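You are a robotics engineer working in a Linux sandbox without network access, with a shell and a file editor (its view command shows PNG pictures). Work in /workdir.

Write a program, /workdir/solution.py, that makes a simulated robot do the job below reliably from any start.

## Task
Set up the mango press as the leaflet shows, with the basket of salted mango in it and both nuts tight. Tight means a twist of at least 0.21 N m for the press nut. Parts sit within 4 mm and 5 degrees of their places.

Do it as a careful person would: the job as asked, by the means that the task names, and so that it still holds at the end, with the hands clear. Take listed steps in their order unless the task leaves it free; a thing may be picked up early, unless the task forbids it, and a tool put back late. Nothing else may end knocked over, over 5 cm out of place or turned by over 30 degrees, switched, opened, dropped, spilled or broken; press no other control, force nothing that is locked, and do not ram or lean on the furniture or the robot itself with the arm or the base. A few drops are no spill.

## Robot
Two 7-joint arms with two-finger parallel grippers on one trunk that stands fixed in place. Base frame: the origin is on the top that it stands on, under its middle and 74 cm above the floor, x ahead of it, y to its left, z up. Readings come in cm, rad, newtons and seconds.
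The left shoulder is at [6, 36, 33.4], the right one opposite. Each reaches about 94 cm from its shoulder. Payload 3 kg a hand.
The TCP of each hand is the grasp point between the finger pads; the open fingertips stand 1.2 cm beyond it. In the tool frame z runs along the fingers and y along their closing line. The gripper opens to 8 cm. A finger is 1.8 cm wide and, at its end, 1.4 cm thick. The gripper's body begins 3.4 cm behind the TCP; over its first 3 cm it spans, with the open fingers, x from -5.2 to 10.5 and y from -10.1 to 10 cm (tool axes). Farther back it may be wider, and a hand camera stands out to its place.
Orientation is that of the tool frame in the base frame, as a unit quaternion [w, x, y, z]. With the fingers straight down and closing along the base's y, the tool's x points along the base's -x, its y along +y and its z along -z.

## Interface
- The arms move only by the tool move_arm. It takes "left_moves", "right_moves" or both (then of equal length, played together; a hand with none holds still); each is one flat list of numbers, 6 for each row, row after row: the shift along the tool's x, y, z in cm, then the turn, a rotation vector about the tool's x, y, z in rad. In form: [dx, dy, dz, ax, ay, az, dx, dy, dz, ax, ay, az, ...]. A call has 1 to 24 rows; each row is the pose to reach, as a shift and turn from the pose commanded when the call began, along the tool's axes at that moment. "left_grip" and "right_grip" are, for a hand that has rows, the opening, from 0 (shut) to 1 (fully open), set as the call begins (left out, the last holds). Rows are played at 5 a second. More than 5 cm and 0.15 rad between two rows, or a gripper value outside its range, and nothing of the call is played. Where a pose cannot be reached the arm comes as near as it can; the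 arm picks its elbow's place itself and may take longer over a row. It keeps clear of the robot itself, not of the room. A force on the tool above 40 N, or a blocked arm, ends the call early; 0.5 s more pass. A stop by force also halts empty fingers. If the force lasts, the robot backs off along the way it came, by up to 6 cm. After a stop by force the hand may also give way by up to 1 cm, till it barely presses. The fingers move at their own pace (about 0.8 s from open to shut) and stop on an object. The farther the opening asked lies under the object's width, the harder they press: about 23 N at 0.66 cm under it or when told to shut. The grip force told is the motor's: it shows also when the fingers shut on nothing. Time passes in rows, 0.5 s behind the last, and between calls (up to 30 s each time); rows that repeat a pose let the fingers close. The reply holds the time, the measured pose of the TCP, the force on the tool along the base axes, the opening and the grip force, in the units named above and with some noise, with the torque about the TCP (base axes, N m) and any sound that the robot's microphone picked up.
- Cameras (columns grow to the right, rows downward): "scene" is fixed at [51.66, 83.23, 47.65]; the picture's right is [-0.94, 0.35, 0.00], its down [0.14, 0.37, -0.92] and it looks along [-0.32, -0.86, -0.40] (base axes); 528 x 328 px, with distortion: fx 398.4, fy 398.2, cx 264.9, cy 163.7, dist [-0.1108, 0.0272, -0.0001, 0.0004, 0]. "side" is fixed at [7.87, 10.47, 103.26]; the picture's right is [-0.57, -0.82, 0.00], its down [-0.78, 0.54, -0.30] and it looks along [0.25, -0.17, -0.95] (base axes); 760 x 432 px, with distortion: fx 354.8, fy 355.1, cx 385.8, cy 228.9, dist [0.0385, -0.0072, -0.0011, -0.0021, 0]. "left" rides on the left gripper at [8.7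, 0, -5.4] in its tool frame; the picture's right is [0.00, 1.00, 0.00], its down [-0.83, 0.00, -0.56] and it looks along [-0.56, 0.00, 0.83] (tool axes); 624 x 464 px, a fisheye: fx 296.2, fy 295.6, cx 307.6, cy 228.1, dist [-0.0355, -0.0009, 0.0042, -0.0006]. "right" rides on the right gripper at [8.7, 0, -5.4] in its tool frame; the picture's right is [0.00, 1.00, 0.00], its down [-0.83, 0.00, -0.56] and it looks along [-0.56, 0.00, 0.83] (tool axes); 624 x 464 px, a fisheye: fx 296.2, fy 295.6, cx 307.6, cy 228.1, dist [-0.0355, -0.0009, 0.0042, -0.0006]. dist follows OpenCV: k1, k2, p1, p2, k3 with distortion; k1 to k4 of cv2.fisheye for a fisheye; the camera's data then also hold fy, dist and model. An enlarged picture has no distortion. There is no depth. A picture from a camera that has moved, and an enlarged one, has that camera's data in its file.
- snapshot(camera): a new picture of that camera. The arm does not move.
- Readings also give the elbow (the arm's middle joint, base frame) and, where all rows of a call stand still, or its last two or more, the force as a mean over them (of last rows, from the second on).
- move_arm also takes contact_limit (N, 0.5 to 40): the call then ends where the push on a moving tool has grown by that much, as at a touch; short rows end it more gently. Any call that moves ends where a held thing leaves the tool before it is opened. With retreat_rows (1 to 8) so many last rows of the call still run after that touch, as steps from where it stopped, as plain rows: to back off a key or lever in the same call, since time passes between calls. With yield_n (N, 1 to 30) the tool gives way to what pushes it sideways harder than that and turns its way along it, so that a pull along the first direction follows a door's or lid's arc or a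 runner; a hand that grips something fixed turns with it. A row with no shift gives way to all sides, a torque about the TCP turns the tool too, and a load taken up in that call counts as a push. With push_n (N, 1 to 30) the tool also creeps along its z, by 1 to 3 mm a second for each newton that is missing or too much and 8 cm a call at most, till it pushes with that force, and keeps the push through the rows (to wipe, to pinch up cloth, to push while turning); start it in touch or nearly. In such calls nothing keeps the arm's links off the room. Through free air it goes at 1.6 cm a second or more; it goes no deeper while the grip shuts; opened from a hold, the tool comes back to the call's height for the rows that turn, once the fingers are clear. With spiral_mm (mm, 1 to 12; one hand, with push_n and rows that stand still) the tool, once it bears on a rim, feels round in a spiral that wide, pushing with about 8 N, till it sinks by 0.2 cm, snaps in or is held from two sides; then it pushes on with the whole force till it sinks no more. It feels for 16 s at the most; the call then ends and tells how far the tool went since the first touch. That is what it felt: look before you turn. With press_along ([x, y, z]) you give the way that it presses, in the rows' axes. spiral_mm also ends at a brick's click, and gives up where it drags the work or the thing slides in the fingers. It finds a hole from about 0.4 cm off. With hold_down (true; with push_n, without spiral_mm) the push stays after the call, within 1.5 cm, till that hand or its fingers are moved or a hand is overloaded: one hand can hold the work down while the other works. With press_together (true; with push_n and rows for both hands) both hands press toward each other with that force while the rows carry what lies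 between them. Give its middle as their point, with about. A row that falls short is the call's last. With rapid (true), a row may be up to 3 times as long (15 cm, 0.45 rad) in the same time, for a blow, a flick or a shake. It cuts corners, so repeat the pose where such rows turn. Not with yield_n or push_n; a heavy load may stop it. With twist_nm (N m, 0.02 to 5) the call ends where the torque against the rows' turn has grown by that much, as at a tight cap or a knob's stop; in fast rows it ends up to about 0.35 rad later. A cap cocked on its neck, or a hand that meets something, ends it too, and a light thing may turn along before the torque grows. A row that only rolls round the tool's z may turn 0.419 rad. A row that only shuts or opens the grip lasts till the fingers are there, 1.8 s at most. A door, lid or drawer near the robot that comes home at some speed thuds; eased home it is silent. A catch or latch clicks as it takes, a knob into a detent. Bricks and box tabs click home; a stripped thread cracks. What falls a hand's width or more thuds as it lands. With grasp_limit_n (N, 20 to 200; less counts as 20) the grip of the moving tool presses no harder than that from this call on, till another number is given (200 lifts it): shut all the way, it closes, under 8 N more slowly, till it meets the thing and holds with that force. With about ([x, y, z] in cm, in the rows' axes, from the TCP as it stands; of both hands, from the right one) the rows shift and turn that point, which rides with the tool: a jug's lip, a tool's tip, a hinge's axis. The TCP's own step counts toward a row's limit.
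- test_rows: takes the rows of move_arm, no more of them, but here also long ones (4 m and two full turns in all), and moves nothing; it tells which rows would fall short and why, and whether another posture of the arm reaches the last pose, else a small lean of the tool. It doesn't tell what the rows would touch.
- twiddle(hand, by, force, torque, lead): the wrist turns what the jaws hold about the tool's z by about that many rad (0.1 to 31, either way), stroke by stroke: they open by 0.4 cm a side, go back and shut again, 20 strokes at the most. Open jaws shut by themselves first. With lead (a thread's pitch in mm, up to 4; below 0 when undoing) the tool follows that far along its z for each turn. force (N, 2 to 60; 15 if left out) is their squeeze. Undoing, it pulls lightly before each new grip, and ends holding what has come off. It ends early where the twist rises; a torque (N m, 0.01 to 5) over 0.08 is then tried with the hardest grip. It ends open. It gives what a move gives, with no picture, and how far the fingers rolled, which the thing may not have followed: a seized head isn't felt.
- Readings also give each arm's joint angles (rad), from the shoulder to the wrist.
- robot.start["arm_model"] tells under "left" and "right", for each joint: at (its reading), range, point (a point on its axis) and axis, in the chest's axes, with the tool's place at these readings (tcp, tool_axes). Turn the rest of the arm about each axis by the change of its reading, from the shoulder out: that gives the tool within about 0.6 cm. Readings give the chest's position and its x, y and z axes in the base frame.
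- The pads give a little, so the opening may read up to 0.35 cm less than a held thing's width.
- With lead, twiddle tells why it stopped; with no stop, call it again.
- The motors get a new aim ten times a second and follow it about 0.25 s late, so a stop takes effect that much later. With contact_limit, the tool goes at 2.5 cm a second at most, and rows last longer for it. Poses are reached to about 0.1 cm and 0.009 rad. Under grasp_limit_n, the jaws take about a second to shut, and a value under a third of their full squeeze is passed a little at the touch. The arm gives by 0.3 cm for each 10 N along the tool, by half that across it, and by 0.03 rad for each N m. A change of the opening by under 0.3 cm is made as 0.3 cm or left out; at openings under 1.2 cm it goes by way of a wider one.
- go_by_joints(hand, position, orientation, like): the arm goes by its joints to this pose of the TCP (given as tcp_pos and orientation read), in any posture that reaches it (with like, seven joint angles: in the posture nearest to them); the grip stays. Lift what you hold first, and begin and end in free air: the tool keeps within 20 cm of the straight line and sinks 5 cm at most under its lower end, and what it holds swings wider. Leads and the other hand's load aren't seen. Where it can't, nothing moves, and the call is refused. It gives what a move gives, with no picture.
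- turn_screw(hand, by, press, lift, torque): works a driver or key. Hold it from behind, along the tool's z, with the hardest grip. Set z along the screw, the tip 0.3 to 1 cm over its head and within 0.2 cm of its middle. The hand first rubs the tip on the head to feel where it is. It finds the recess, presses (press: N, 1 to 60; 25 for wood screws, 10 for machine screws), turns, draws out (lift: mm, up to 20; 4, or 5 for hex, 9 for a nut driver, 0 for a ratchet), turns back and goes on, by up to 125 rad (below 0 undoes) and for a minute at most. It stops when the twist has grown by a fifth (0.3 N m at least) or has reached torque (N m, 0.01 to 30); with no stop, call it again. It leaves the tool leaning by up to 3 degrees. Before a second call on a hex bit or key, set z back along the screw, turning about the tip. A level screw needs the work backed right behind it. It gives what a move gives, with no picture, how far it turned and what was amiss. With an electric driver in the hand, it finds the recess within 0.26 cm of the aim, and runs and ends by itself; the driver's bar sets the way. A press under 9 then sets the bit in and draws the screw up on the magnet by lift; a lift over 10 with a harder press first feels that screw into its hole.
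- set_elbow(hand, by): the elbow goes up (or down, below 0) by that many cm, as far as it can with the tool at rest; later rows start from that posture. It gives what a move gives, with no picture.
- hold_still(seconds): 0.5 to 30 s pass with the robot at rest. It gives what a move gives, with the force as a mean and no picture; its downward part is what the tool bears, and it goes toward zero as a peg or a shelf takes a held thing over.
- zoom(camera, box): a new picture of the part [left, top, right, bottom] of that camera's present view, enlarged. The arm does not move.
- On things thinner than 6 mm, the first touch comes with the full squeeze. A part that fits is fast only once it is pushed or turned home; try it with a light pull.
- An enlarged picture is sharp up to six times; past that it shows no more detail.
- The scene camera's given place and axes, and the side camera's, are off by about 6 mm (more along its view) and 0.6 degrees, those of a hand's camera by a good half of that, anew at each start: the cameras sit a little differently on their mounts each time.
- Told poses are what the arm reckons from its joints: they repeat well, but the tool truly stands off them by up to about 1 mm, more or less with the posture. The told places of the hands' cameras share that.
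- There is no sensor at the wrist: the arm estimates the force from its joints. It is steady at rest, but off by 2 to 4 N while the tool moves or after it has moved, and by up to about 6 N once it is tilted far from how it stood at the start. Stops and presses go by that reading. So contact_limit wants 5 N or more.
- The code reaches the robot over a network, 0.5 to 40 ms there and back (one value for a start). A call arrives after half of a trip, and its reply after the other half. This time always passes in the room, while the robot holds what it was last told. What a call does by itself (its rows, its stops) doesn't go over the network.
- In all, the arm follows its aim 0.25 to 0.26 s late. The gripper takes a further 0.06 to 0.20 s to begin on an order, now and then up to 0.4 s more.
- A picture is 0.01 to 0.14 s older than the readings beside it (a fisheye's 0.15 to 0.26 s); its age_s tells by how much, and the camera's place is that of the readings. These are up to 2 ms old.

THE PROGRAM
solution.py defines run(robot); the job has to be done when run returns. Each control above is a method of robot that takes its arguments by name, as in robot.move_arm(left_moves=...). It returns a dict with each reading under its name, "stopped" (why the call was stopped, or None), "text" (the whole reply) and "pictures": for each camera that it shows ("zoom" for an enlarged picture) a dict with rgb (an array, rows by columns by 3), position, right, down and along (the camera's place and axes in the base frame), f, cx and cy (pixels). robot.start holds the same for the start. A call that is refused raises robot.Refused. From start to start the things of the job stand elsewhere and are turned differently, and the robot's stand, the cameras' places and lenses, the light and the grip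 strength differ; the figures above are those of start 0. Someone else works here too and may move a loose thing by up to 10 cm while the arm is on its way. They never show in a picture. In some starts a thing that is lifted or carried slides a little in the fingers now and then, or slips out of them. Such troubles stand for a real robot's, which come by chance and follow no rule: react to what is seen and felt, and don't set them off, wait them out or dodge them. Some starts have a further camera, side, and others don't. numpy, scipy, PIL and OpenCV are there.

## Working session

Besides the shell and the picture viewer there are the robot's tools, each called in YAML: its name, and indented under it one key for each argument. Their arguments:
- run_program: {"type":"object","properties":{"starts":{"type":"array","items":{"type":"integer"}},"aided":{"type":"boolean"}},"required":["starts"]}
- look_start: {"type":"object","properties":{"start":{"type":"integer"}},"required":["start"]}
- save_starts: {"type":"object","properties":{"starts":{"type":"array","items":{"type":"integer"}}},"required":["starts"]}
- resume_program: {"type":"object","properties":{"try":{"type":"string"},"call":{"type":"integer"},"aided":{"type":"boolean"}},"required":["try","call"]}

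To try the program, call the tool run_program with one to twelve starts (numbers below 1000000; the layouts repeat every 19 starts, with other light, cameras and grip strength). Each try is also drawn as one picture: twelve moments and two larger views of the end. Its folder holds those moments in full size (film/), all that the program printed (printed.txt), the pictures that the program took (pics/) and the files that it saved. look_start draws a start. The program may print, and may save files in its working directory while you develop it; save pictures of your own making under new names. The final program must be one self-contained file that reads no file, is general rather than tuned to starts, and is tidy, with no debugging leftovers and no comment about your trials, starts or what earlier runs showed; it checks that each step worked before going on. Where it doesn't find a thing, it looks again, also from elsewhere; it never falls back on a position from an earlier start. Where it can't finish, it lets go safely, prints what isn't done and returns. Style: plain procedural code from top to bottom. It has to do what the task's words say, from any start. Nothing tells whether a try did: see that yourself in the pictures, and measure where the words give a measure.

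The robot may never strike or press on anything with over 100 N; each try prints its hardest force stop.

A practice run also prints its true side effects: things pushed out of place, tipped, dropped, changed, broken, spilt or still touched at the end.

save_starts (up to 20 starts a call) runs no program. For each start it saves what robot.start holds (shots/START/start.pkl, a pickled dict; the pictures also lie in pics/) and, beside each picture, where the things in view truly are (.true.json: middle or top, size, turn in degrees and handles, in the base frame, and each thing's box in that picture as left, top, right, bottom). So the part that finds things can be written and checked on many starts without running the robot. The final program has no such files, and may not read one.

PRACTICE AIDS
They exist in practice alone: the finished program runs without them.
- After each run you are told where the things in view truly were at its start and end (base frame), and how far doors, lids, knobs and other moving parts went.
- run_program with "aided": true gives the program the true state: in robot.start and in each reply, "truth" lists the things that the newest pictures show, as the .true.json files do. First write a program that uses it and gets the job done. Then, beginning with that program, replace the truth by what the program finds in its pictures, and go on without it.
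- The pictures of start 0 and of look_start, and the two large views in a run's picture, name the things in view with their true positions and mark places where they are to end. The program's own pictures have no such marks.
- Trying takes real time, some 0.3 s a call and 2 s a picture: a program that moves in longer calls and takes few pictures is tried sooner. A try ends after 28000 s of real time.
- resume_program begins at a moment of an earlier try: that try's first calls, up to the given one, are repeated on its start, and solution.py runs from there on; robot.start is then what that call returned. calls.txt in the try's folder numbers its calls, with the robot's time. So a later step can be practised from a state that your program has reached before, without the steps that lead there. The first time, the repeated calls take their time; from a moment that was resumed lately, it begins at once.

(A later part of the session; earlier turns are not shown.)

```bash
cd /workdir && ls && cat src/a_head.py && cat src/b_arm.py
```

```text
ds.py
explore5.py
lib0.py
m.png
m2.png
meas.py
mont.py
pics
plancheck.py
runs
shots
solution.py
src
start0
t_cal.py
tbl.py
"""Sets up the mango press: dish, basket, plate, block, bar, then both nuts tight.

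Lengths are in cm, angles in rad, poses are 4 x 4 matrices in the base frame.
A part's frame lies in the middle of its foot, with z up.
"""
from itertools import product
from types import SimpleNamespace as Record

import cv2
import numpy as np
from scipy.spatial.transform import Rotation

DEG = np.pi / 180
HANDS = ("left", "right")
SIDE = {"left": 1, "right": -1}
SHOULDER = {"left": np.array([6.0, 36.0, 33.4]), "right": np.array([6.0, -36.0, 33.4])}
PARK = {"left": (45, 36, 40), "right": (52, -36, 37)}
FLIP = np.diag([-1.0, 1.0, -1.0, 1.0])

BOARD_TOP = 0.8
POST = 7.8
POST_TOP = 16.5
PITCH_MM = 1.25
NUT_SEAT = 15.4

# A shape is a list of tiers: (x, y, size, bottom, top). The size is a radius or a
# pair of half lengths.
SHAPES = {
    "board": [(0, 0, (12.0, 33.0), 0, 0.8)],
    "bed": [(0, 0, (6.6, 10.8), 0, 2.6)]
    + [(0, y, *tier) for y in (-POST, POST) for tier in ((0.8, 2.6, 12.95), (0.4, 12.95, 15.65))],
    "dish": [(0, 0, 5.2, 0, 2.6)],
    "basket": [(0, 0, 4.0, 0, 7.0)],
    "plate": [(0, 0, 3.6, 0, 0.8), (0, 0, 1.1, 0.8, 3.0)],
    "block": [(0, 0, 2.0, 0, 4.4), (0, 0, 0.6, 4.4, 5.4)],
    "bar": [(0, 0, (9.8, 1.4), 0, 1.6)],
    "nut": [(0, 0, 1.5, 0, 1.4)],
}

# Further edges on top faces: (x, y, size, z).
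MARKS = {
    "dish": [(0, 0, 5.0, 2.6)],
    "basket": [(0, 0, 3.75, 7.0)],
    "bar": [(-POST, 0, 0.55, 1.6), (0, 0, 0.7, 1.6), (POST, 0, 0.55, 1.6)],
    "nut": [(0, 0, 0.45, 1.4)],
}

# height: of the part; grip: height of the grasp point over its foot; offsets: of its
# middle from the grasp point (tool x, y); width: between the pads; entry, seat: height
# of its foot where it meets the press and where it rests; yaws: of the hand at the
# press, in degrees.
PARTS = {
    "dish": Record(height=2.6, grip=2.1, offsets=[(0, 5.1), (0, -5.1)], width=0.3,
                   leans=(0,), entry=3.4, seat=2.9, yaws=(-105, -90, -75, 75, 90, 105)),
    "basket": Record(height=7.0, grip=6.5, offsets=[(0, 3.88), (0, -3.88)], width=0.3,
                     leans=(0,), entry=4.6, seat=3.3, yaws=(-105, -90, -75, 75, 90, 105)),
    "plate": Record(height=3.0, grip=2.5, offsets=[(0, 0)], width=2.2,
                    leans=(0, -10, 10), entry=10.3, seat=8.5, yaws=(-130, -50, 50, 130)),
    "block": Record(height=5.4, grip=3.6, offsets=[(0, 0)], width=4.0,
                    leans=(0, -12, 12), entry=11.5, seat=9.3, yaws=(-130, -50, 50, 130)),
    "bar": Record(height=1.6, grip=1.4, offsets=[(0, 0), (-3, 0), (3, 0), (-5.5, 0), (5.5, 0)],
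                  width=2.8, leans=(0, -8, 8), entry=POST_TOP, seat=13.8, yaws=(-90, 90)),
    "nut": Record(height=1.4, grip=1.35, offsets=[(0, 0)], width=2.9,
                  leans=(0, -10, 10, -20, 20), entry=POST_TOP, seat=16.1, yaws=range(-180, 180, 30)),
}


class Trouble(Exception):
    """A step cannot be finished."""


# ---------------------------------------------------------------- geometry

def frame(x=0.0, y=0.0, z=0.0, yaw=0.0):
    c, s = np.cos(yaw), np.sin(yaw)
    return np.array([[c, -s, 0, x], [s, c, 0, y], [0, 0, 1, z], [0, 0, 0, 1]])


def nudge(shift_and_turn):
    pose = frame(*shift_and_turn[:3])
    pose[:3, :3] = Rotation.from_rotvec(shift_and_turn[3:]).as_matrix()
    return pose


def inverse(pose):
    return np.linalg.inv(pose)


def apply(pose, points):
    return points @ pose[:3, :3].T + pose[:3, 3]


def turn_of(pose):
    return Rotation.from_matrix(pose[:3, :3]).as_rotvec()


def yaw_of(pose):
    return np.arctan2(pose[1, 0], pose[0, 0])


def tilt_of(pose):
    return np.arccos(min(1.0, abs(pose[2, 2])))


def wrap(angle):
    return (angle + np.pi) % (2 * np.pi) - np.pi


def apart(a, b):
    """Level distance between two poses."""
    return np.linalg.norm(a[:2, 3] - b[:2, 3])


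def at_height(pose, z):
    return frame(z=z - pose[2, 3]) @ pose


def drawn_back(pose, z):
    """The tool's pose, moved along its own axis to that height."""
    return pose @ frame(z=(z - pose[2, 3]) / pose[2, 2])


def outline(size, spacing):
    """Points round a circle or a rectangle, and their outward normals."""
    if np.isscalar(size):
        count = 4 * max(3, round(np.pi * size / 2 / spacing))
        angles = (np.arange(count) + 0.5) * 2 * np.pi / count
        normals = np.stack([np.cos(angles), np.sin(angles), 0 * angles], -1)
        return size * normals, normals
    points, normals = [], []
    for axis in (0, 1):
        count = max(3, round(2 * size[1 - axis] / spacing))
        for sign in (-1, 1):
            normal = sign * np.eye(3)[axis]
            for along in ((np.arange(count) + 0.5) * 2 / count - 1) * size[1 - axis]:
                points.append(size[axis] * normal + along * np.eye(3)[1 - axis])
                normals.append(normal)
    return np.array(points), np.array(normals)


# ---------------------------------------------------------------- moving the arms

def call(job, control, **arguments):
    reply = getattr(job.robot, control)(**arguments)
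    if "left_tcp_pos" in reply:
        job.readings = reply
    return reply


def tool(job, hand):
    w, x, y, z = job.readings[hand + "_orientation"]
    pose = frame(*job.readings[hand + "_tcp_pos"])
    pose[:3, :3] = Rotation.from_quat([x, y, z, w]).as_matrix()
    return pose


def opening(job, hand):
    return job.readings[hand + "_opening"]


def azimuth(hand, pose):
    x, y = pose[:2, 3] - SHOULDER[hand][:2]
    return np.arctan2(y, x)


def wrist_turn(hand, pose):
    """How far the last joint stands from the middle of its range at this pose."""
    return wrap(yaw_of(pose @ FLIP) - azimuth(hand, pose) + SIDE[hand] * 45 * DEG)


def upright_joints(hand, pose):
    """The joint angles that reach this pose with the elbow straight up."""
    out = np.linalg.norm(pose[:2, 3] - SHOULDER[hand][:2]) - 8.8
    up = pose[2, 3] + 20.7 - SHOULDER[hand][2]
    span = np.hypot(out, up)
    lean = np.arctan2(out, up) - np.arccos(np.clip((span ** 2 - 476) / (65.4 * span), -1, 1))
    bend = np.arccos(np.clip((span ** 2 - 2614) / 2570, -1, 1))
    shoulder, elbow = lean - 0.255, bend + 0.467
    return [-SIDE[hand] * azimuth(hand, pose), shoulder, 0.0, elbow, 0.0, np.pi - shoulder - elbow,
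            SIDE[hand] * wrist_turn(hand, pose) - 45 * DEG]


def between(hand, start, goal, step, turn_step=0.13):
    """Poses along the straight way, turning the way that the wrist's range allows."""
    spin = (azimuth(hand, goal) + wrist_turn(hand, goal)
            - azimuth(hand, start) - wrist_turn(hand, start))
    lean = turn_of(frame(yaw=-spin) @ goal @ inverse(start))
    shift = goal[:3, 3] - start[:3, 3]
    count = 1 + int(max(np.linalg.norm(shift) / step, (abs(spin) + np.linalg.norm(lean)) / turn_step))
    poses = []
    for t in np.arange(1, count + 1) / count:
        pose = frame(yaw=t * spin) @ nudge(np.r_[0, 0, 0, t * lean]) @ start
        pose[:3, 3] = start[:3, 3] + t * shift
        poses.append(pose)
    return poses


def rows_for(start, poses):
    rows, last = [], np.zeros(3)
    for pose in poses:
        relative = inverse(start) @ pose
        turn = turn_of(relative)
        if np.linalg.norm(turn - last) > np.pi:
            turn = turn - 2 * np.pi * turn / np.linalg.norm(turn)
        rows += [float(value) for value in (*relative[:3, 3], *turn)]
        last = turn
    return rows


def play(job, hand, poses, **options):
    """Runs through the poses; tells why the arm stopped early, or None."""
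    for first in range(0, len(poses), 22):
        rows = rows_for(tool(job, hand), poses[first:first + 22])
        stopped = call(job, "move_arm", **{hand + "_moves": rows}, **options)["stopped"]
        if stopped:
            return stopped
    return None


def move(job, hand, goal, step=3.0, **options):
    stopped = play(job, hand, between(hand, tool(job, hand), goal, step), **options)
    if not stopped and np.linalg.norm(tool(job, hand)[:3, 3] - goal[:3, 3]) > 0.7:
        return "the arm fell short"
    return stopped


def settle(job, hand, goal):
    """Takes out what is left of the error after a move."""
    for _ in range(3):
        error = inverse(tool(job, hand)) @ goal
        if np.linalg.norm(error[:3, 3]) < 0.03 and np.linalg.norm(turn_of(error)) < 0.003:
            break
        stopped = move(job, hand, goal, step=0.5)
        if stopped:
            return stopped
    return None


def set_jaws(job, hand, width):
    """Opens or shuts the fingers where the hand stands."""
    return call(job, "move_arm", **{hand + "_moves": [0.0] * 6,
                                    hand + "_grip": float(np.clip(width / 8, 0, 1))})["stopped"]


def rise(job, hand, z, step=2.0):
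    here = tool(job, hand)
    return move(job, hand, drawn_back(here, z), step) if here[2, 3] < z - 0.5 else None


def straighten_elbow(job, hand):
    """An elbow that has swung aside would swing out farther as the arm draws back."""
    if abs(job.readings[hand + "_joint angles"][2]) < 0.5:
        return None
    stopped = rise(job, hand, TRAVEL + 6)
    if stopped:
        return stopped
    here = {"position": job.readings[hand + "_tcp_pos"], "orientation": job.readings[hand + "_orientation"]}
    like = [float(angle) for angle in upright_joints(hand, tool(job, hand))]
    try:
        return call(job, "go_by_joints", hand=hand, like=like, **here)["stopped"]
    except job.robot.Refused:
        return call(job, "set_elbow", hand=hand, by=20)["stopped"]


def travel(job, hand, goal, step=3.5):
    """Takes the empty hand over the press to a pose in free air."""
    stopped = rise(job, hand, TRAVEL) or straighten_elbow(job, hand) or move(job, hand, goal, step)
    if stopped:
        raise Trouble(f"the {hand} arm was stopped on its way: {stopped}")


def pointing_down(x, y, z, yaw):
    return frame(x, y, z, yaw) @ FLIP


def park(job, hand):
    goal = pointing_down(*PARK[hand], 0)
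    if np.linalg.norm(tool(job, hand)[:3, 3] - goal[:3, 3]) > 1:
        travel(job, hand, goal)


def other(hand):
    return "left" if hand == "right" else "right"


# ---------------------------------------------------------------- planning

TRAVEL = 21.0


def carry_height(name):
    return max(TRAVEL, POST_TOP + 2.0 + PARTS[name].grip)


def free_width(name):
    return PARTS[name].width + 2.0


def obstacles(job, but=None):
    """Points along the upper edges of all that the hand has to keep clear of."""
    things = [("bed", job.bed)] + job.loose + [(name, job.bed @ pose) for name, pose in job.built]
    points = [apply(pose, outline(size, 0.5)[0] + [x, y, top])
              for name, pose in things if pose is not but
              for x, y, size, _, top in SHAPES[name]]
    y, z = (grid.ravel() for grid in np.meshgrid(np.arange(-36.0, 37), np.arange(0.0, 27)))
    leaflet = apply(job.board, np.stack([12.8 + 0.53 * z, y, z], -1))
    mast = outline(6.0, 1.0)[0] + [3, 0, 99]
    return np.vstack(points + [leaflet, mast])


def clearance(hand, pose, width, points):
    """The least gap between those points and the hand and wrist at this pose."""
    in_hand = apply(inverse(pose), points)
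    in_arm = apply(frame(yaw=azimuth(hand, pose) - yaw_of(pose @ FLIP)), in_hand)
    # Each piece: its range in x and in y, a rounding, and how far it reaches along z.
    pieces = [
        (in_hand, (-0.9, 0.9), (-width / 2 - 1.4, width / 2 + 1.4), 0, 1.2),
        (in_hand, (-1.2, 1.2), (-width / 2 - 2.8, width / 2 + 2.8), 0, -0.6),
        (in_hand, (-2.6, 2.6), (-10.2, 10.2), 0, -3.4),
        (in_hand, (-5.3, 10.6), (-1.7, 1.7), 0, -3.4),
        (in_hand, (0.0, 0.0), (0.0, 4.2), 5.0, -9.0),
        (in_arm, (0.0, 10.0), (-3.0, 3.0), 5.5, -15.0),
    ]
    gaps = []
    for local, (x0, x1), (y0, y1), rounding, low in pieces:
        beyond = np.maximum(np.maximum([x0, y0] - local[:, :2], local[:, :2] - [x1, y1]), 0)
        gaps.append(np.maximum(np.linalg.norm(beyond, axis=1) - rounding, local[:, 2] - low).min())
    return min(gaps)


def elbow_is_free(job, hand, pose):
    """The right elbow must not lean back toward the wall beside the table."""
    lean = 32.7 * np.sin(upright_joints(hand, pose)[1] + 0.255)
    return hand == "left" or lean * np.sin(azimuth(hand, pose)) > -4.0


def in_reach(job, hand, waypoints):
    start = last = tool(job, hand)
    if last[2, 3] < TRAVEL - 0.5:
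        waypoints = [drawn_back(last, TRAVEL)] + waypoints
    poses = []
    for pose in waypoints:
        if abs(wrist_turn(hand, pose)) > 155 * DEG:
            return False
        if not all(elbow_is_free(job, hand, on_way) for on_way in between(hand, last, pose, 5.0, 9.0)):
            return False
        poses += between(hand, last, pose, 99.0, 1.5)
        last = pose
    try:
        reply = call(job, "test_rows", **{hand + "_moves": rows_for(start, poses)})
    except job.robot.Refused:
        return False
    return "fall short" not in reply["text"]


def awkwardness(hand, pose, width, points):
    """A cost for working at this pose; infinite where the hand has no room."""
    room = clearance(hand, pose, width, points)
    if room < 0.4:
        return np.inf
    distance = np.linalg.norm(pose[:2, 3] - SHOULDER[hand][:2])
    return (4 / min(room, 3.0) + (wrist_turn(hand, pose) / (100 * DEG)) ** 2
            + max(0, 36 - distance, distance - 66) / 3)


def plan_carry(job, name, place, seat):
    """Chooses the hand, its hold on the part, and its yaw at both ends of the way."""
    part, width, height = PARTS[name], free_width(name), carry_height(name)
    points = obstacles(job, but=place)
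    pick_yaws = yaw_of(place) + np.array([0, np.pi]) if name == "bar" else np.arange(24) * 15 * DEG
    choices = {hand: [] for hand in HANDS}
    for hand in HANDS:
        for (x, y), lean in product(part.offsets, part.leans):
            hold = nudge([0, 0, 0, 0, lean * DEG, 0]) @ frame(x, y, part.grip + abs(lean) * DEG) @ FLIP
            rests = [job.bed @ seat @ frame(yaw=yaw * DEG) @ inverse(hold) for yaw in part.yaws]
            rest_cost = [awkwardness(hand, pose, width, points[points[:, 2] > pose[2, 3]]) for pose in rests]
            for yaw in pick_yaws:
                grasp = frame(*place[:3, 3], yaw) @ inverse(hold)
                cost = awkwardness(hand, grasp, width, points) + abs(x) / 2 + abs(lean) / 5 + (hand != job.hand) / 2
                for rest, extra, rest_yaw in zip(rests, rest_cost, part.yaws):
                    if cost + extra < np.inf:
                        choices[hand].append(Record(cost=cost + extra, hand=hand, hold=hold, grasp=grasp,
                                                    rest=rest, yaw=rest_yaw * DEG))
    for hand in sorted(HANDS, key=lambda hand: min([c.cost for c in choices[hand]], default=np.inf)):
        if choices[hand]:
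            take_turn(job, hand)
        failed = []
        for choice in sorted(choices[hand], key=lambda choice: choice.cost):
            if any(pose is choice.grasp or pose is choice.rest for pose in failed):
                continue
            above = drawn_back(choice.grasp, height)
            if not in_reach(job, hand, [above, choice.grasp]):
                failed.append(choice.grasp)
            elif not in_reach(job, hand, [above, at_height(choice.rest, height), choice.rest]):
                failed.append(choice.rest)
            else:
                return choice
    raise Trouble(f"neither hand can get at the {name}")


def take_turn(job, hand):
    """Makes this the working hand; the other one waits aside."""
    park(job, other(hand))
    job.hand = hand
```

```bash
cd /workdir && cat src/c_vision.py && cat src/aided_job.py && cat ds.py && cat t_cal.py
```

```text
# ---------------------------------------------------------------- seeing

def look(job, hand):
    call(job, "hold_still", seconds=0.5)
    picture = call(job, "snapshot", camera=hand)["pictures"][hand]
    return make_view(picture, job.mount[hand], tool(job, hand), opening(job, hand))


def make_view(picture, mount, tool_pose, width):
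    told = np.eye(4)
    told[:3] = np.column_stack([picture[key] for key in ("right", "down", "along", "position")])
    image = cv2.GaussianBlur(picture["rgb"].astype(np.float32), (0, 0), 0.6)
    slope = [cv2.Sobel(image, -1, *axis) / 8 for axis in ((1, 0), (0, 1))]
    busy = np.sqrt((slope[0] ** 2 + slope[1] ** 2).mean(-1)) / (image.mean(-1) + 25)
    hand = [(0, 0, (2.6, 10.2), -12.0, -3.4)]
    for sign in (-1, 1):
        hand += [(0, sign * (width / 2 + 0.7), (0.9, 0.7), -0.7, 1.2),
                 (0, sign * (width / 2 + 1.7), (1.1, 1.2), -3.4, -0.6)]
    return Record(lens=picture, image=image, busy=busy, eye=told @ mount, tool=tool_pose, hand=hand)


def project(view, points):
    x, y, z = np.moveaxis(apply(inverse(view.eye), points), -1, 0)
    lens, off_axis = view.lens, np.hypot(x, y) + 1e-9
    angle = np.arctan2(off_axis, z)
    scale = angle * np.polyval([*lens["dist"][::-1], 1], np.minimum(angle, 1.3) ** 2) / off_axis
    return np.stack([lens["cx"] + lens["f"] * x * scale, lens["cy"] + lens["fy"] * y * scale], -1)


def sample(image, pixels):
    pixels = pixels.astype(np.float32)
    return cv2.remap(image, pixels[..., 0], pixels[..., 1], cv2.INTER_LINEAR, borderMode=cv2.BORDER_REPLICATE)


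def behind(points, eye, tiers, pose, margin):
    """Which of the points this shape hides from the eye."""
    start = apply(inverse(pose), points)
    ray = apply(inverse(pose), eye[:3, 3]) - start + 1e-9
    hidden = np.zeros(start.shape[:-1], bool)
    for x, y, size, bottom, top in tiers:
        half = np.r_[np.broadcast_to(size, 2), (top - bottom) / 2] + margin
        offset = start - [x, y, (top + bottom) / 2]
        crossings = (-offset - half * np.sign(ray)) / ray, (-offset + half * np.sign(ray)) / ray
        first, last = np.maximum(crossings[0].max(-1), 0), np.minimum(crossings[1].min(-1), 1)
        hit = first < last
        if np.isscalar(size):
            nearest = -(offset * ray)[..., :2].sum(-1) / (ray[..., :2] ** 2).sum(-1)
            closest = offset + np.clip(nearest, first, last)[..., None] * ray
            hit &= np.linalg.norm(closest[..., :2], axis=-1) < half[0]
        hidden |= hit
    return hidden


def in_sight(view, points, screens):
    """Which of the points the picture shows; screens are the things that may hide them."""
    pixels, lens = project(view, points), view.lens
    height, width = view.image.shape[:2]
    shown = ((pixels > 4) & (pixels < [width - 5, height - 5])).all(-1)
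    shown &= np.linalg.norm(pixels - [width / 2, height / 2], axis=-1) < 0.485 * width
    shown &= ~behind(points, view.eye, view.hand, view.tool, 0.1)
    for name, pose in screens:
        shown &= ~behind(points, view.eye, SHAPES[name], pose, 0.15)
    return shown


def edges(view, name, pose):
    """Points on the edges that this part turns to the camera, and their directions."""
    camera = apply(inverse(pose), view.eye[:3, 3])
    spacing = np.clip(np.linalg.norm(camera) / 60, 0.15, 0.6)
    points, directions = [], []
    rings = list(MARKS.get(name, []))
    for x, y, size, bottom, top in SHAPES[name]:
        rings += [(x, y, size, bottom), (x, y, size, top)]
        across = camera[:2] - [x, y]
        if np.isscalar(size) and np.linalg.norm(across) > 1.2 * size:
            heights = np.arange(bottom + spacing, top - spacing / 2, spacing)
            for sign in (-1, 1):
                angle = np.arctan2(across[1], across[0]) + sign * np.arccos(size / np.linalg.norm(across))
                points += [(x + size * np.cos(angle), y + size * np.sin(angle), z) for z in heights]
                directions += [(0, 0, 1)] * len(heights)
    for x, y, size, z in rings:
        ring, normals = outline(size, spacing)
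        points += list(ring + [x, y, z])
        directions += list(np.cross([0, 0, 1], normals))
    points, directions = np.array(points), np.array(directions)
    shown = ~behind(apply(pose, points), view.eye, SHAPES[name], pose, -0.02)
    return points[shown], directions[shown]


def edge_marks(view, name, pose_at, guess, screens, reach):
    """Looks across each edge of the model for edges in the picture.

    Gives their offsets in pixels, their strengths, and how the offsets change with the
    numbers that set the pose.
    """
    pose = pose_at(guess)
    points, directions = edges(view, name, pose)
    shown = in_sight(view, apply(pose, points), screens)
    points, directions = points[shown], directions[shown]
    if not shown.any():
        return np.zeros((0, 5)), np.zeros((0, 5)), np.zeros((0, len(guess)))
    pixels = project(view, apply(pose, points))
    along = project(view, apply(pose, points + 0.01 * directions)) - pixels
    along /= np.linalg.norm(along, axis=1, keepdims=True) + 1e-9
    across = along[:, ::-1] * [1, -1]
    slopes = np.stack([((project(view, apply(pose_at(guess + step), points)) - pixels) * across).sum(1)
                       for step in 1e-4 * np.eye(len(guess))], -1) / 1e-4
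    offsets = np.arange(-reach - 7, reach + 7.1, 0.5)
    lines = pixels[:, None] + offsets[:, None] * across[:, None]
    colours = np.mean([sample(view.image, lines + step * along[:, None]) for step in (-1.2, 0, 1.2)], 0)
    change = np.sqrt(((colours[:, 2:] - colours[:, :-2]) ** 2).mean(-1))
    contrast = change / (colours[:, 1:-1].mean(-1) + 25)
    # A true outline is plain on one side at least, which the granite's specks are not.
    busy = cv2.blur(sample(view.busy, lines[:, 1:-1]), (7, 1))
    clutter = np.minimum(busy[:, 3:-23], busy[:, 23:-3])
    before, here, after = change[:, 12:-14], change[:, 13:-13], change[:, 14:-12]
    contrast = contrast[:, 13:-13] * ((here > before) & (here >= after))
    strengths = contrast ** 2 / (contrast ** 2 + 0.02 ** 2 + (2 * clutter) ** 2)
    places = offsets[14:-14] + 0.25 * (after - before) / np.maximum(2 * here - before - after, 1e-6)
    best = np.argsort(-strengths, axis=1)[:, :5]
    return np.take_along_axis(places, best, 1), np.take_along_axis(strengths, best, 1), slopes


def agreement(places, strengths, expected, blur):
    return strengths * np.exp(-0.5 * ((places - expected[..., None]) / blur) ** 2)


def fit(sights, spread, reach=8, search=True):
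    """The numbers, each about 0 within its spread, that lay the models on the pictures.

    A sight is (view, name, pose as a function of the numbers, screens). Also gives the
    share of the edges that was found and how many points were in sight.
    """
    spread = np.asarray(spread, float)
    guess = np.zeros(len(spread))
    for reach, blurs in ((reach, np.geomspace(2.5 if search else reach / 2, 1, 8)), (4, (1.0, 0.8, 0.7, 0.7))):
        marks = [edge_marks(view, name, pose_at, guess, screens, reach) for view, name, pose_at, screens in sights]
        places, strengths, slopes = (np.concatenate(column) for column in zip(*marks))
        if len(places) < 12:
            return guess, 0.0, len(places)
        steps = np.zeros((1, len(spread)))
        if search:
            steps = np.random.default_rng(0).normal(size=(600, len(spread))) * spread
            steps[0] = 0
            merit = agreement(places, strengths, steps @ slopes.T, 1.5).max(-1).mean(-1)
            steps, search = steps[np.argsort(-merit)[:12]], False
        for blur in blurs:
            weights = agreement(places, strengths, steps @ slopes.T, blur) ** 2
            normal = np.einsum("sn,ni,nj->sij", weights.max(-1), slopes, slopes) + np.diag(spread ** -2)
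            targets = (weights * places).sum(-1) / (weights.sum(-1) + 1e-12)
            pull = (weights.max(-1) * targets) @ slopes - guess / spread ** 2
            steps = np.linalg.solve(normal, pull[..., None])[..., 0]
        support = agreement(places, strengths, steps @ slopes.T, 0.8).max(-1).mean(-1)
        best = np.argmax(support - 0.002 * (((guess + steps) / spread) ** 2).sum(-1))
        guess = guess + steps[best]
    return guess, support[best], len(places)


def refine(view, name, pose, screens, spread, reach=8):
    """The part's pose, free by that spread in each of its six ways, and the fit's support."""
    spread = np.maximum(spread, 1e-5)
    change, support, _ = fit([(view, name, lambda change: pose @ nudge(change), screens)], spread, reach)
    return pose @ nudge(change), support


import pickle, time
NAMES={'brine dish':'dish','mango basket':'basket','pressing plate':'plate','pressure block':'block','press bar':'bar','press nut':'nut','press bed':'bed'}
LOG=[]
_call=call
def call(job,control,**a):
    r=_call(job,control,**a)
    if 'right_elbow' in r and r['right_elbow'][1]<-41: print('   ELBOW',r['right_elbow'],r['right_tcp_pos'],r['right_joint angles'])
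    if control=='test_rows' and 'fall short' in r['text']: print('   no:',r['text'][:150].replace('\n',' '))
    if r['stopped']: r['stopped']=r['stopped'].split(';')[0]
    return r
def look(job,hand,tag,**extra):
    call(job,'hold_still',seconds=0.5)
    r=call(job,'snapshot',camera=hand)
    pic={k:v for k,v in r['pictures'][hand].items() if k!='rgb'}
    T=[]
    for t in r['truth']:
        if t['name'] in NAMES:
            n=NAMES[t['name']]; c=t['centre']
            T.append((n,frame(c[0],c[1],c[2]-t['size'][2]/2 if n!='bed' else 0.8,(t['yaw']+(90 if n=='bed' else 0))*DEG),t['tilt']))
    LOG.append(dict(tag=tag,hand=hand,pic=pic,tool=tool(job,hand),opening=opening(job,hand),truth=r['truth'],T=T,bed=job.bed,built=list(job.built),time=job.readings['time_s'],keys=list(r),**extra))
    pickle.dump(LOG,open('log.pkl','wb'))
    for n,p,tilt in T:
        if n=='bed':
            if job.bed is not None and apart(p,job.bed)>0.15: print('   BED MOVED',p[:3,3])
            job.bed=p
    seen=[(n,p) for n,p,tilt in T if n!='bed' and p[2,3]<1.5]
    for n,p in seen:
        same=[i for i,(m,q) in enumerate(job.loose) if m==n]
        if same:
            i=min(same,key=lambda i:apart(job.loose[i][1],p)); d=apart(job.loose[i][1],p)
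            if n=='nut' and d>0.5 and len(same)+sum(m=='nut' for m,_ in job.built)<2: job.loose.append((n,p)); continue
            if d>0.3: print('   MOVED',n,job.loose[i][1][:3,3],'->',p[:3,3],'at',tag,'tcp',tool(job,hand)[:3,3])
            job.loose[i]=(n,p)
        else: job.loose.append((n,p))
    return T
def held(job,hand,name,hold,tag):
    T=look(job,hand,tag,name=name,hold=hold)
    t=tool(job,hand); want=t@hold
    c=[(p,tilt) for n,p,tilt in T if n==name]
    if not c: print('   not seen',tag); return hold
    p,tilt=min(c,key=lambda a:np.linalg.norm(a[0][:3,3]-want[:3,3]))
    new=hold.copy(); new[:3,3]=(inverse(t)@p)[:3,3]
    print('  ',tag,'in hand',np.round(new[:3,3],2),'tilt',tilt,'dyaw',round(wrap(yaw_of(p)-yaw_of(t@FLIP))/DEG),'open',opening(job,hand))
    if name=='bar' or np.linalg.norm(new[:3,3]-hold[:3,3])>0.15: return new
    return hold
def do_part(job,name,seat):
    part=PARTS[name]
    for attempt in range(5):
        place=[p for n,p in job.loose if n==name][0]
        t0=time.time(); c=plan_carry(job,name,place,seat); h=c.hand
        print(name,h,'grasp',np.round(c.grasp[:3,3],1),round(yaw_of(c.grasp@FLIP)/DEG),'rest',np.round(c.rest[:3,3],1),round(c.yaw/DEG),'lean',round(tilt_of(c.grasp)/DEG),'cost',round(c.cost,1),'room',round(clearance(h,c.grasp,free_width(name),obstacles(job,place)),1),'t',round(time.time()-t0,1))
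        H=carry_height(name)
        travel(job,h,drawn_back(c.grasp,H))
        look(job,h,name+'_above',name=name)
        if min(apart(p,place) for n,p in job.loose if n==name)>0.3: continue
        set_jaws(job,h,free_width(name))
        hover=drawn_back(c.grasp,place[2,3]+part.height+2.5)
        s=move(job,h,hover,0.5,contact_limit=10) or settle(job,h,hover)
        if s: print('   STOP hover',s); continue
        look(job,h,name+'_hover',name=name)
        if min(apart(p,place) for n,p in job.loose if n==name)>0.3: continue
        s=move(job,h,c.grasp,0.5,contact_limit=8) or settle(job,h,c.grasp)
        if s: print('   STOP down',s); continue
        look(job,h,name+'_pre',name=name)
        if min(apart(p,place) for n,p in job.loose if n==name)>0.3: continue
        s=set_jaws(job,h,0); print('   shut',s,opening(job,h),job.readings[h+'_gripper_force'],job.readings[h+'_wrist_force'],job.readings[h+'_elbow'])
        hold=c.hold
        s=rise(job,h,H,1.5)
        if not s:
            hold=held(job,h,name,hold,name+'_lifted')
            goal=job.bed@seat@frame(yaw=c.yaw)@inverse(hold)
            s=move(job,h,at_height(goal,H),2.0)
        if not s:
            hold=held(job,h,name,hold,name+'_over')
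            goal=job.bed@seat@frame(yaw=c.yaw)@inverse(hold)
            near=frame(z=part.entry+0.8-part.seat)@goal
            s=settle(job,h,at_height(goal,H)) or move(job,h,near,0.5,contact_limit=10) or settle(job,h,near)
        if s:
            print('   STOP carry',s,tool(job,h)[:3,3],opening(job,h))
            T=look(job,h,name+'_lost',name=name); print([(n,np.round(p[:3,3],1),t) for n,p,t in T if n==name])
            if opening(job,h)>0.15: raise Trouble('stopped while holding')
            set_jaws(job,h,free_width(name)); continue
        hold=held(job,h,name,hold,name+'_near')
        goal=job.bed@seat@frame(yaw=c.yaw)@inverse(hold)
        settle(job,h,frame(z=part.entry+0.4-part.seat)@goal)
        s=move(job,h,frame(z=-0.6)@goal,0.2,contact_limit=8)
        print('   insert',s,'err',np.round(tool(job,h)[:3,3]-goal[:3,3],2),job.readings[h+'_wrist_force'])
        hold=held(job,h,name,hold,name+'_in')
        job.loose=[(n,p) for n,p in job.loose if not(n==name and apart(p,place)<0.5)]
        if name=='nut':
            axis=job.bed@seat
            d=-1
            poses=[axis@frame(z=-0.02*i*0.13,yaw=-0.13*i)@inverse(axis)@tool(job,h) for i in range(1,16)]
            s=play(job,h,poses,push_n=4)
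            print('   first turn',s,np.round(tool(job,h)[:3,3],2),job.readings[h+'_wrist_force'],job.readings[h+'_wrist_torque'],opening(job,h),job.readings[h+'_joint angles'][6])
            held(job,h,name,hold,name+'_turned')
        set_jaws(job,h,part.width+1.2)
        job.built.append((name,seat@frame(yaw=c.yaw)))
        rise(job,h,max(TRAVEL,tool(job,h)[2,3]+5))
        T=look(job,h,name+'_set',name=name); print('   set',[(np.round((inverse(job.bed@seat)@p)[:3,3],1),t) for n,p,t in T if n==name])
        return
    raise Trouble('no luck with '+name)
def run(robot):
    job=Record(robot=robot,readings=robot.start,bed=None,board=None,loose=[],built=[],hand='left')
    for h in HANDS:
        rise(job,h,34,3.0)
    for h in HANDS:
        travel(job,h,pointing_down(42,26*SIDE[h],34,-90*DEG*SIDE[h]))
    for h in HANDS: look(job,h,'survey')
    job.board=at_height(job.bed,0)
    for h in ('right','left'):
        take_turn(job,h)
        for yaw,z,back in ((30,22,1.0),(-60,30,-2.0),(-150,22,1.0)):
            g=job.bed@pointing_down(0,0,z-0.8,yaw*DEG*SIDE[h])@frame(x=back)
            ok=in_reach(job,h,[g])
            if not ok: print('calib out of reach',h,yaw); continue
            travel(job,h,g); look(job,h,'calib')
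    for name in ('dish','basket','plate','block','bar'):
        do_part(job,name,frame(z=PARTS[name].seat-BOARD_TOP))
    for y in (POST,-POST):
        do_part(job,'nut',frame(0,y,PARTS['nut'].seat-BOARD_TOP))
    park(job,job.hand)
import pickle,glob,os,cv2,numpy as np
def src(*names):
    g={}
    exec(compile(''.join(open(f'/workdir/src/{n}.py').read() for n in names),'src','exec'),g)
    return g
def load(run):
    L=pickle.load(open(f'{run}/log.pkl','rb'))
    files=sorted([f for f in glob.glob(f'{run}/pics/*.png') if not os.path.basename(f).startswith('000')],key=lambda f:int(os.path.basename(f).split('_')[0]))
    for l,f in zip(L,files):
        assert l['hand'] in f,(f,l['tag'])
        l['file']=f; l['run']=os.path.basename(run)
    return L
def pic(l):
    return dict(l['pic'],rgb=cv2.imread(l['file'])[:,:,::-1].copy())
def overlay(view,px,n=460,pad=14,label='',colors=None):
    lo=px.min(0)-pad; hi=px.max(0)+pad; c=(lo+hi)/2; s=n/max(hi-lo)
    M=np.array([[-s,0,n/2+s*c[0]],[0,-s,n/2+s*c[1]]])
    im=cv2.warpAffine(np.ascontiguousarray(view.lens['rgb'][:,:,::-1]),M,(n,n),flags=cv2.INTER_CUBIC)
    for i,p in enumerate(px):
        q=M@[p[0],p[1],1]; cv2.circle(im,(int(q[0]*16),int(q[1]*16)),18,(0,255,0) if colors is None else colors[i],-1,cv2.LINE_AA,4)
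    cv2.putText(im,label,(4,16),0,0.5,(0,255,255),1,cv2.LINE_AA)
    return im
def sheet(ims,n,name='m.png'):
    ims=list(ims)
    while len(ims)%n: ims.append(np.zeros_like(ims[0]))
    cv2.imwrite(name,np.vstack([np.hstack(ims[i:i+n]) for i in range(0,len(ims),n)]))
from ds import *
import sys,time
globals().update(src('a_head','b_arm','c_vision'))
np.set_printoptions(precision=3,suppress=True,linewidth=200)
def truth(l,name): return [p for n,p,t in l['T'] if n==name]
def calib(views,bed,screens,board=True):
    # numbers: mount 6, bed 3, board 3, then 3 per view
    def seen(i,v,base,k):
        return lambda t: v.eye@inverse(nudge(t[:6]))@inverse(v.eye)@frame(*t[12+3*i:15+3*i])@base@frame(t[k],t[k+1],0,t[k+2])
    S=[(v,'bed',seen(i,v,bed,6),screens) for i,v in enumerate(views)]
    if board: S+=[(v,'board',seen(i,v,at_height(bed,0),9),screens+[('bed',bed)]) for i,v in enumerate(views)]
    return fit(S,[.25]*3+[.006]*3+[.5,.5,.02]*2+[.02]*3*len(views),8,False)
if __name__=='__main__':
  ims=[]
  for r in ['013_start1','017_start4','017_start9','017_start13','017_start17']:
    L=load('runs/'+r)
    for h in HANDS:
        S=[l for l in L if l['tag'] in('survey','calib') and l['hand']==h]
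        if len(S)<3: continue
        V=[make_view(pic(l),np.eye(4),l['tool'],l['opening']) for l in S]
        bed=truth(S[0],'bed')[0]; scr=[(n,p) for n,p,t in S[0]['T'] if n!='bed']
        for b in (False,True):
            t0=time.time(); t,s,n=calib(V,bed,scr,b)
            print(r,h,'mount',t[:3],t[3:6]/DEG,'bed',t[6:9],'board',t[9:12],'per view',np.abs(t[12:]).max().round(3),round(s,2),n,round(time.time()-t0,1))
        if len(ims)<6:
            for i in (1,2):
                v=V[i]; v.eye=v.eye@nudge(t[:6]); P=frame(*t[12+3*i:15+3*i])@bed@frame(t[6],t[7],0,t[8])
                pts,_=edges(v,'bed',P); pts=apply(P,pts); pts=pts[in_sight(v,pts,scr)]
                ims.append(overlay(v,project(v,pts),620,label=r+h))
  sheet(ims,3)
```

```bash
cd /workdir && cat plancheck.py && ls runs && ls shots/0 shots/0/pics
```

```text
import pickle,numpy as np,json,glob
import solution as s
NAMES={'brine dish':'dish','mango basket':'basket','pressing plate':'plate','pressure block':'block','press bar':'bar','press nut':'nut','press bed':'bed'}
s.in_reach=lambda *a:True
s.take_turn=lambda job,h:None
for st in range(19):
    things=[]
    for f in glob.glob(f'shots/{st}/pics/*.true.json'):
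        for t in json.load(open(f))['things']:
            if t['name'] in NAMES and not any(t['centre']==u['centre'] for u in things): things.append(t)
    loose=[(NAMES[t['name']],s.frame(*t['centre'][:2],0.8,t['yaw']*s.DEG)) for t in things if 'bed' not in t['name']]
    b=[t for t in things if 'bed' in t['name']]
    bed=s.frame(*b[0]['centre'][:2],0.8) if b else s.frame(33,-1.7 if st==2 else 3.3,0.8) if st!=15 else s.frame(28,-1.7,0.8)
    job=s.Record(bed=bed,board=s.at_height(bed,0),loose=loose,built=[],hand='left')
    out=[]
    for name,y in (('dish',0),('basket',0),('plate',0),('block',0),('bar',0),('nut',7.8),('nut',-7.8)):
        place=[p for n,p in job.loose if n==name][0]; seat=s.frame(0,y,s.PARTS[name].seat-0.8)
        try:
            c=s.plan_carry(job,name,place,seat); job.hand=c.hand
            out.append(f"{name} {c.hand[0]} {s.yaw_of(c.grasp@s.FLIP)/s.DEG:.0f}>{c.yaw/s.DEG:.0f} r{s.clearance(c.hand,c.grasp,s.free_width(name),s.obstacles(job,place)):.1f} L{s.tilt_of(c.grasp)/s.DEG:.0f} c{c.cost:.0f}")
        except s.Trouble as e: out.append('!!!'+name)
        job.loose=[(n,p) for n,p in job.loose if p is not place]; job.built.append((name,seat@s.frame(yaw=np.pi/2)))
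    print(st,' | '.join(out[2:]))
002_start0
003_start0
004_start0
005_start0
006_start0
007_start0
008_start0
009_start0
010_start0
011_start1
012_start1
013_start1
014_start1
015_start1
016_start1
017_start13
017_start17
017_start4
017_start9
018_start17
shots/0:
pics
start.pkl

shots/0/pics:
000_left.json
000_left.png
000_left.true.json
000_right.json
000_right.png
000_right.true.json
000_scene.json
000_scene.png
000_scene.true.json
000_side.json
000_side.png
000_side.true.json
```

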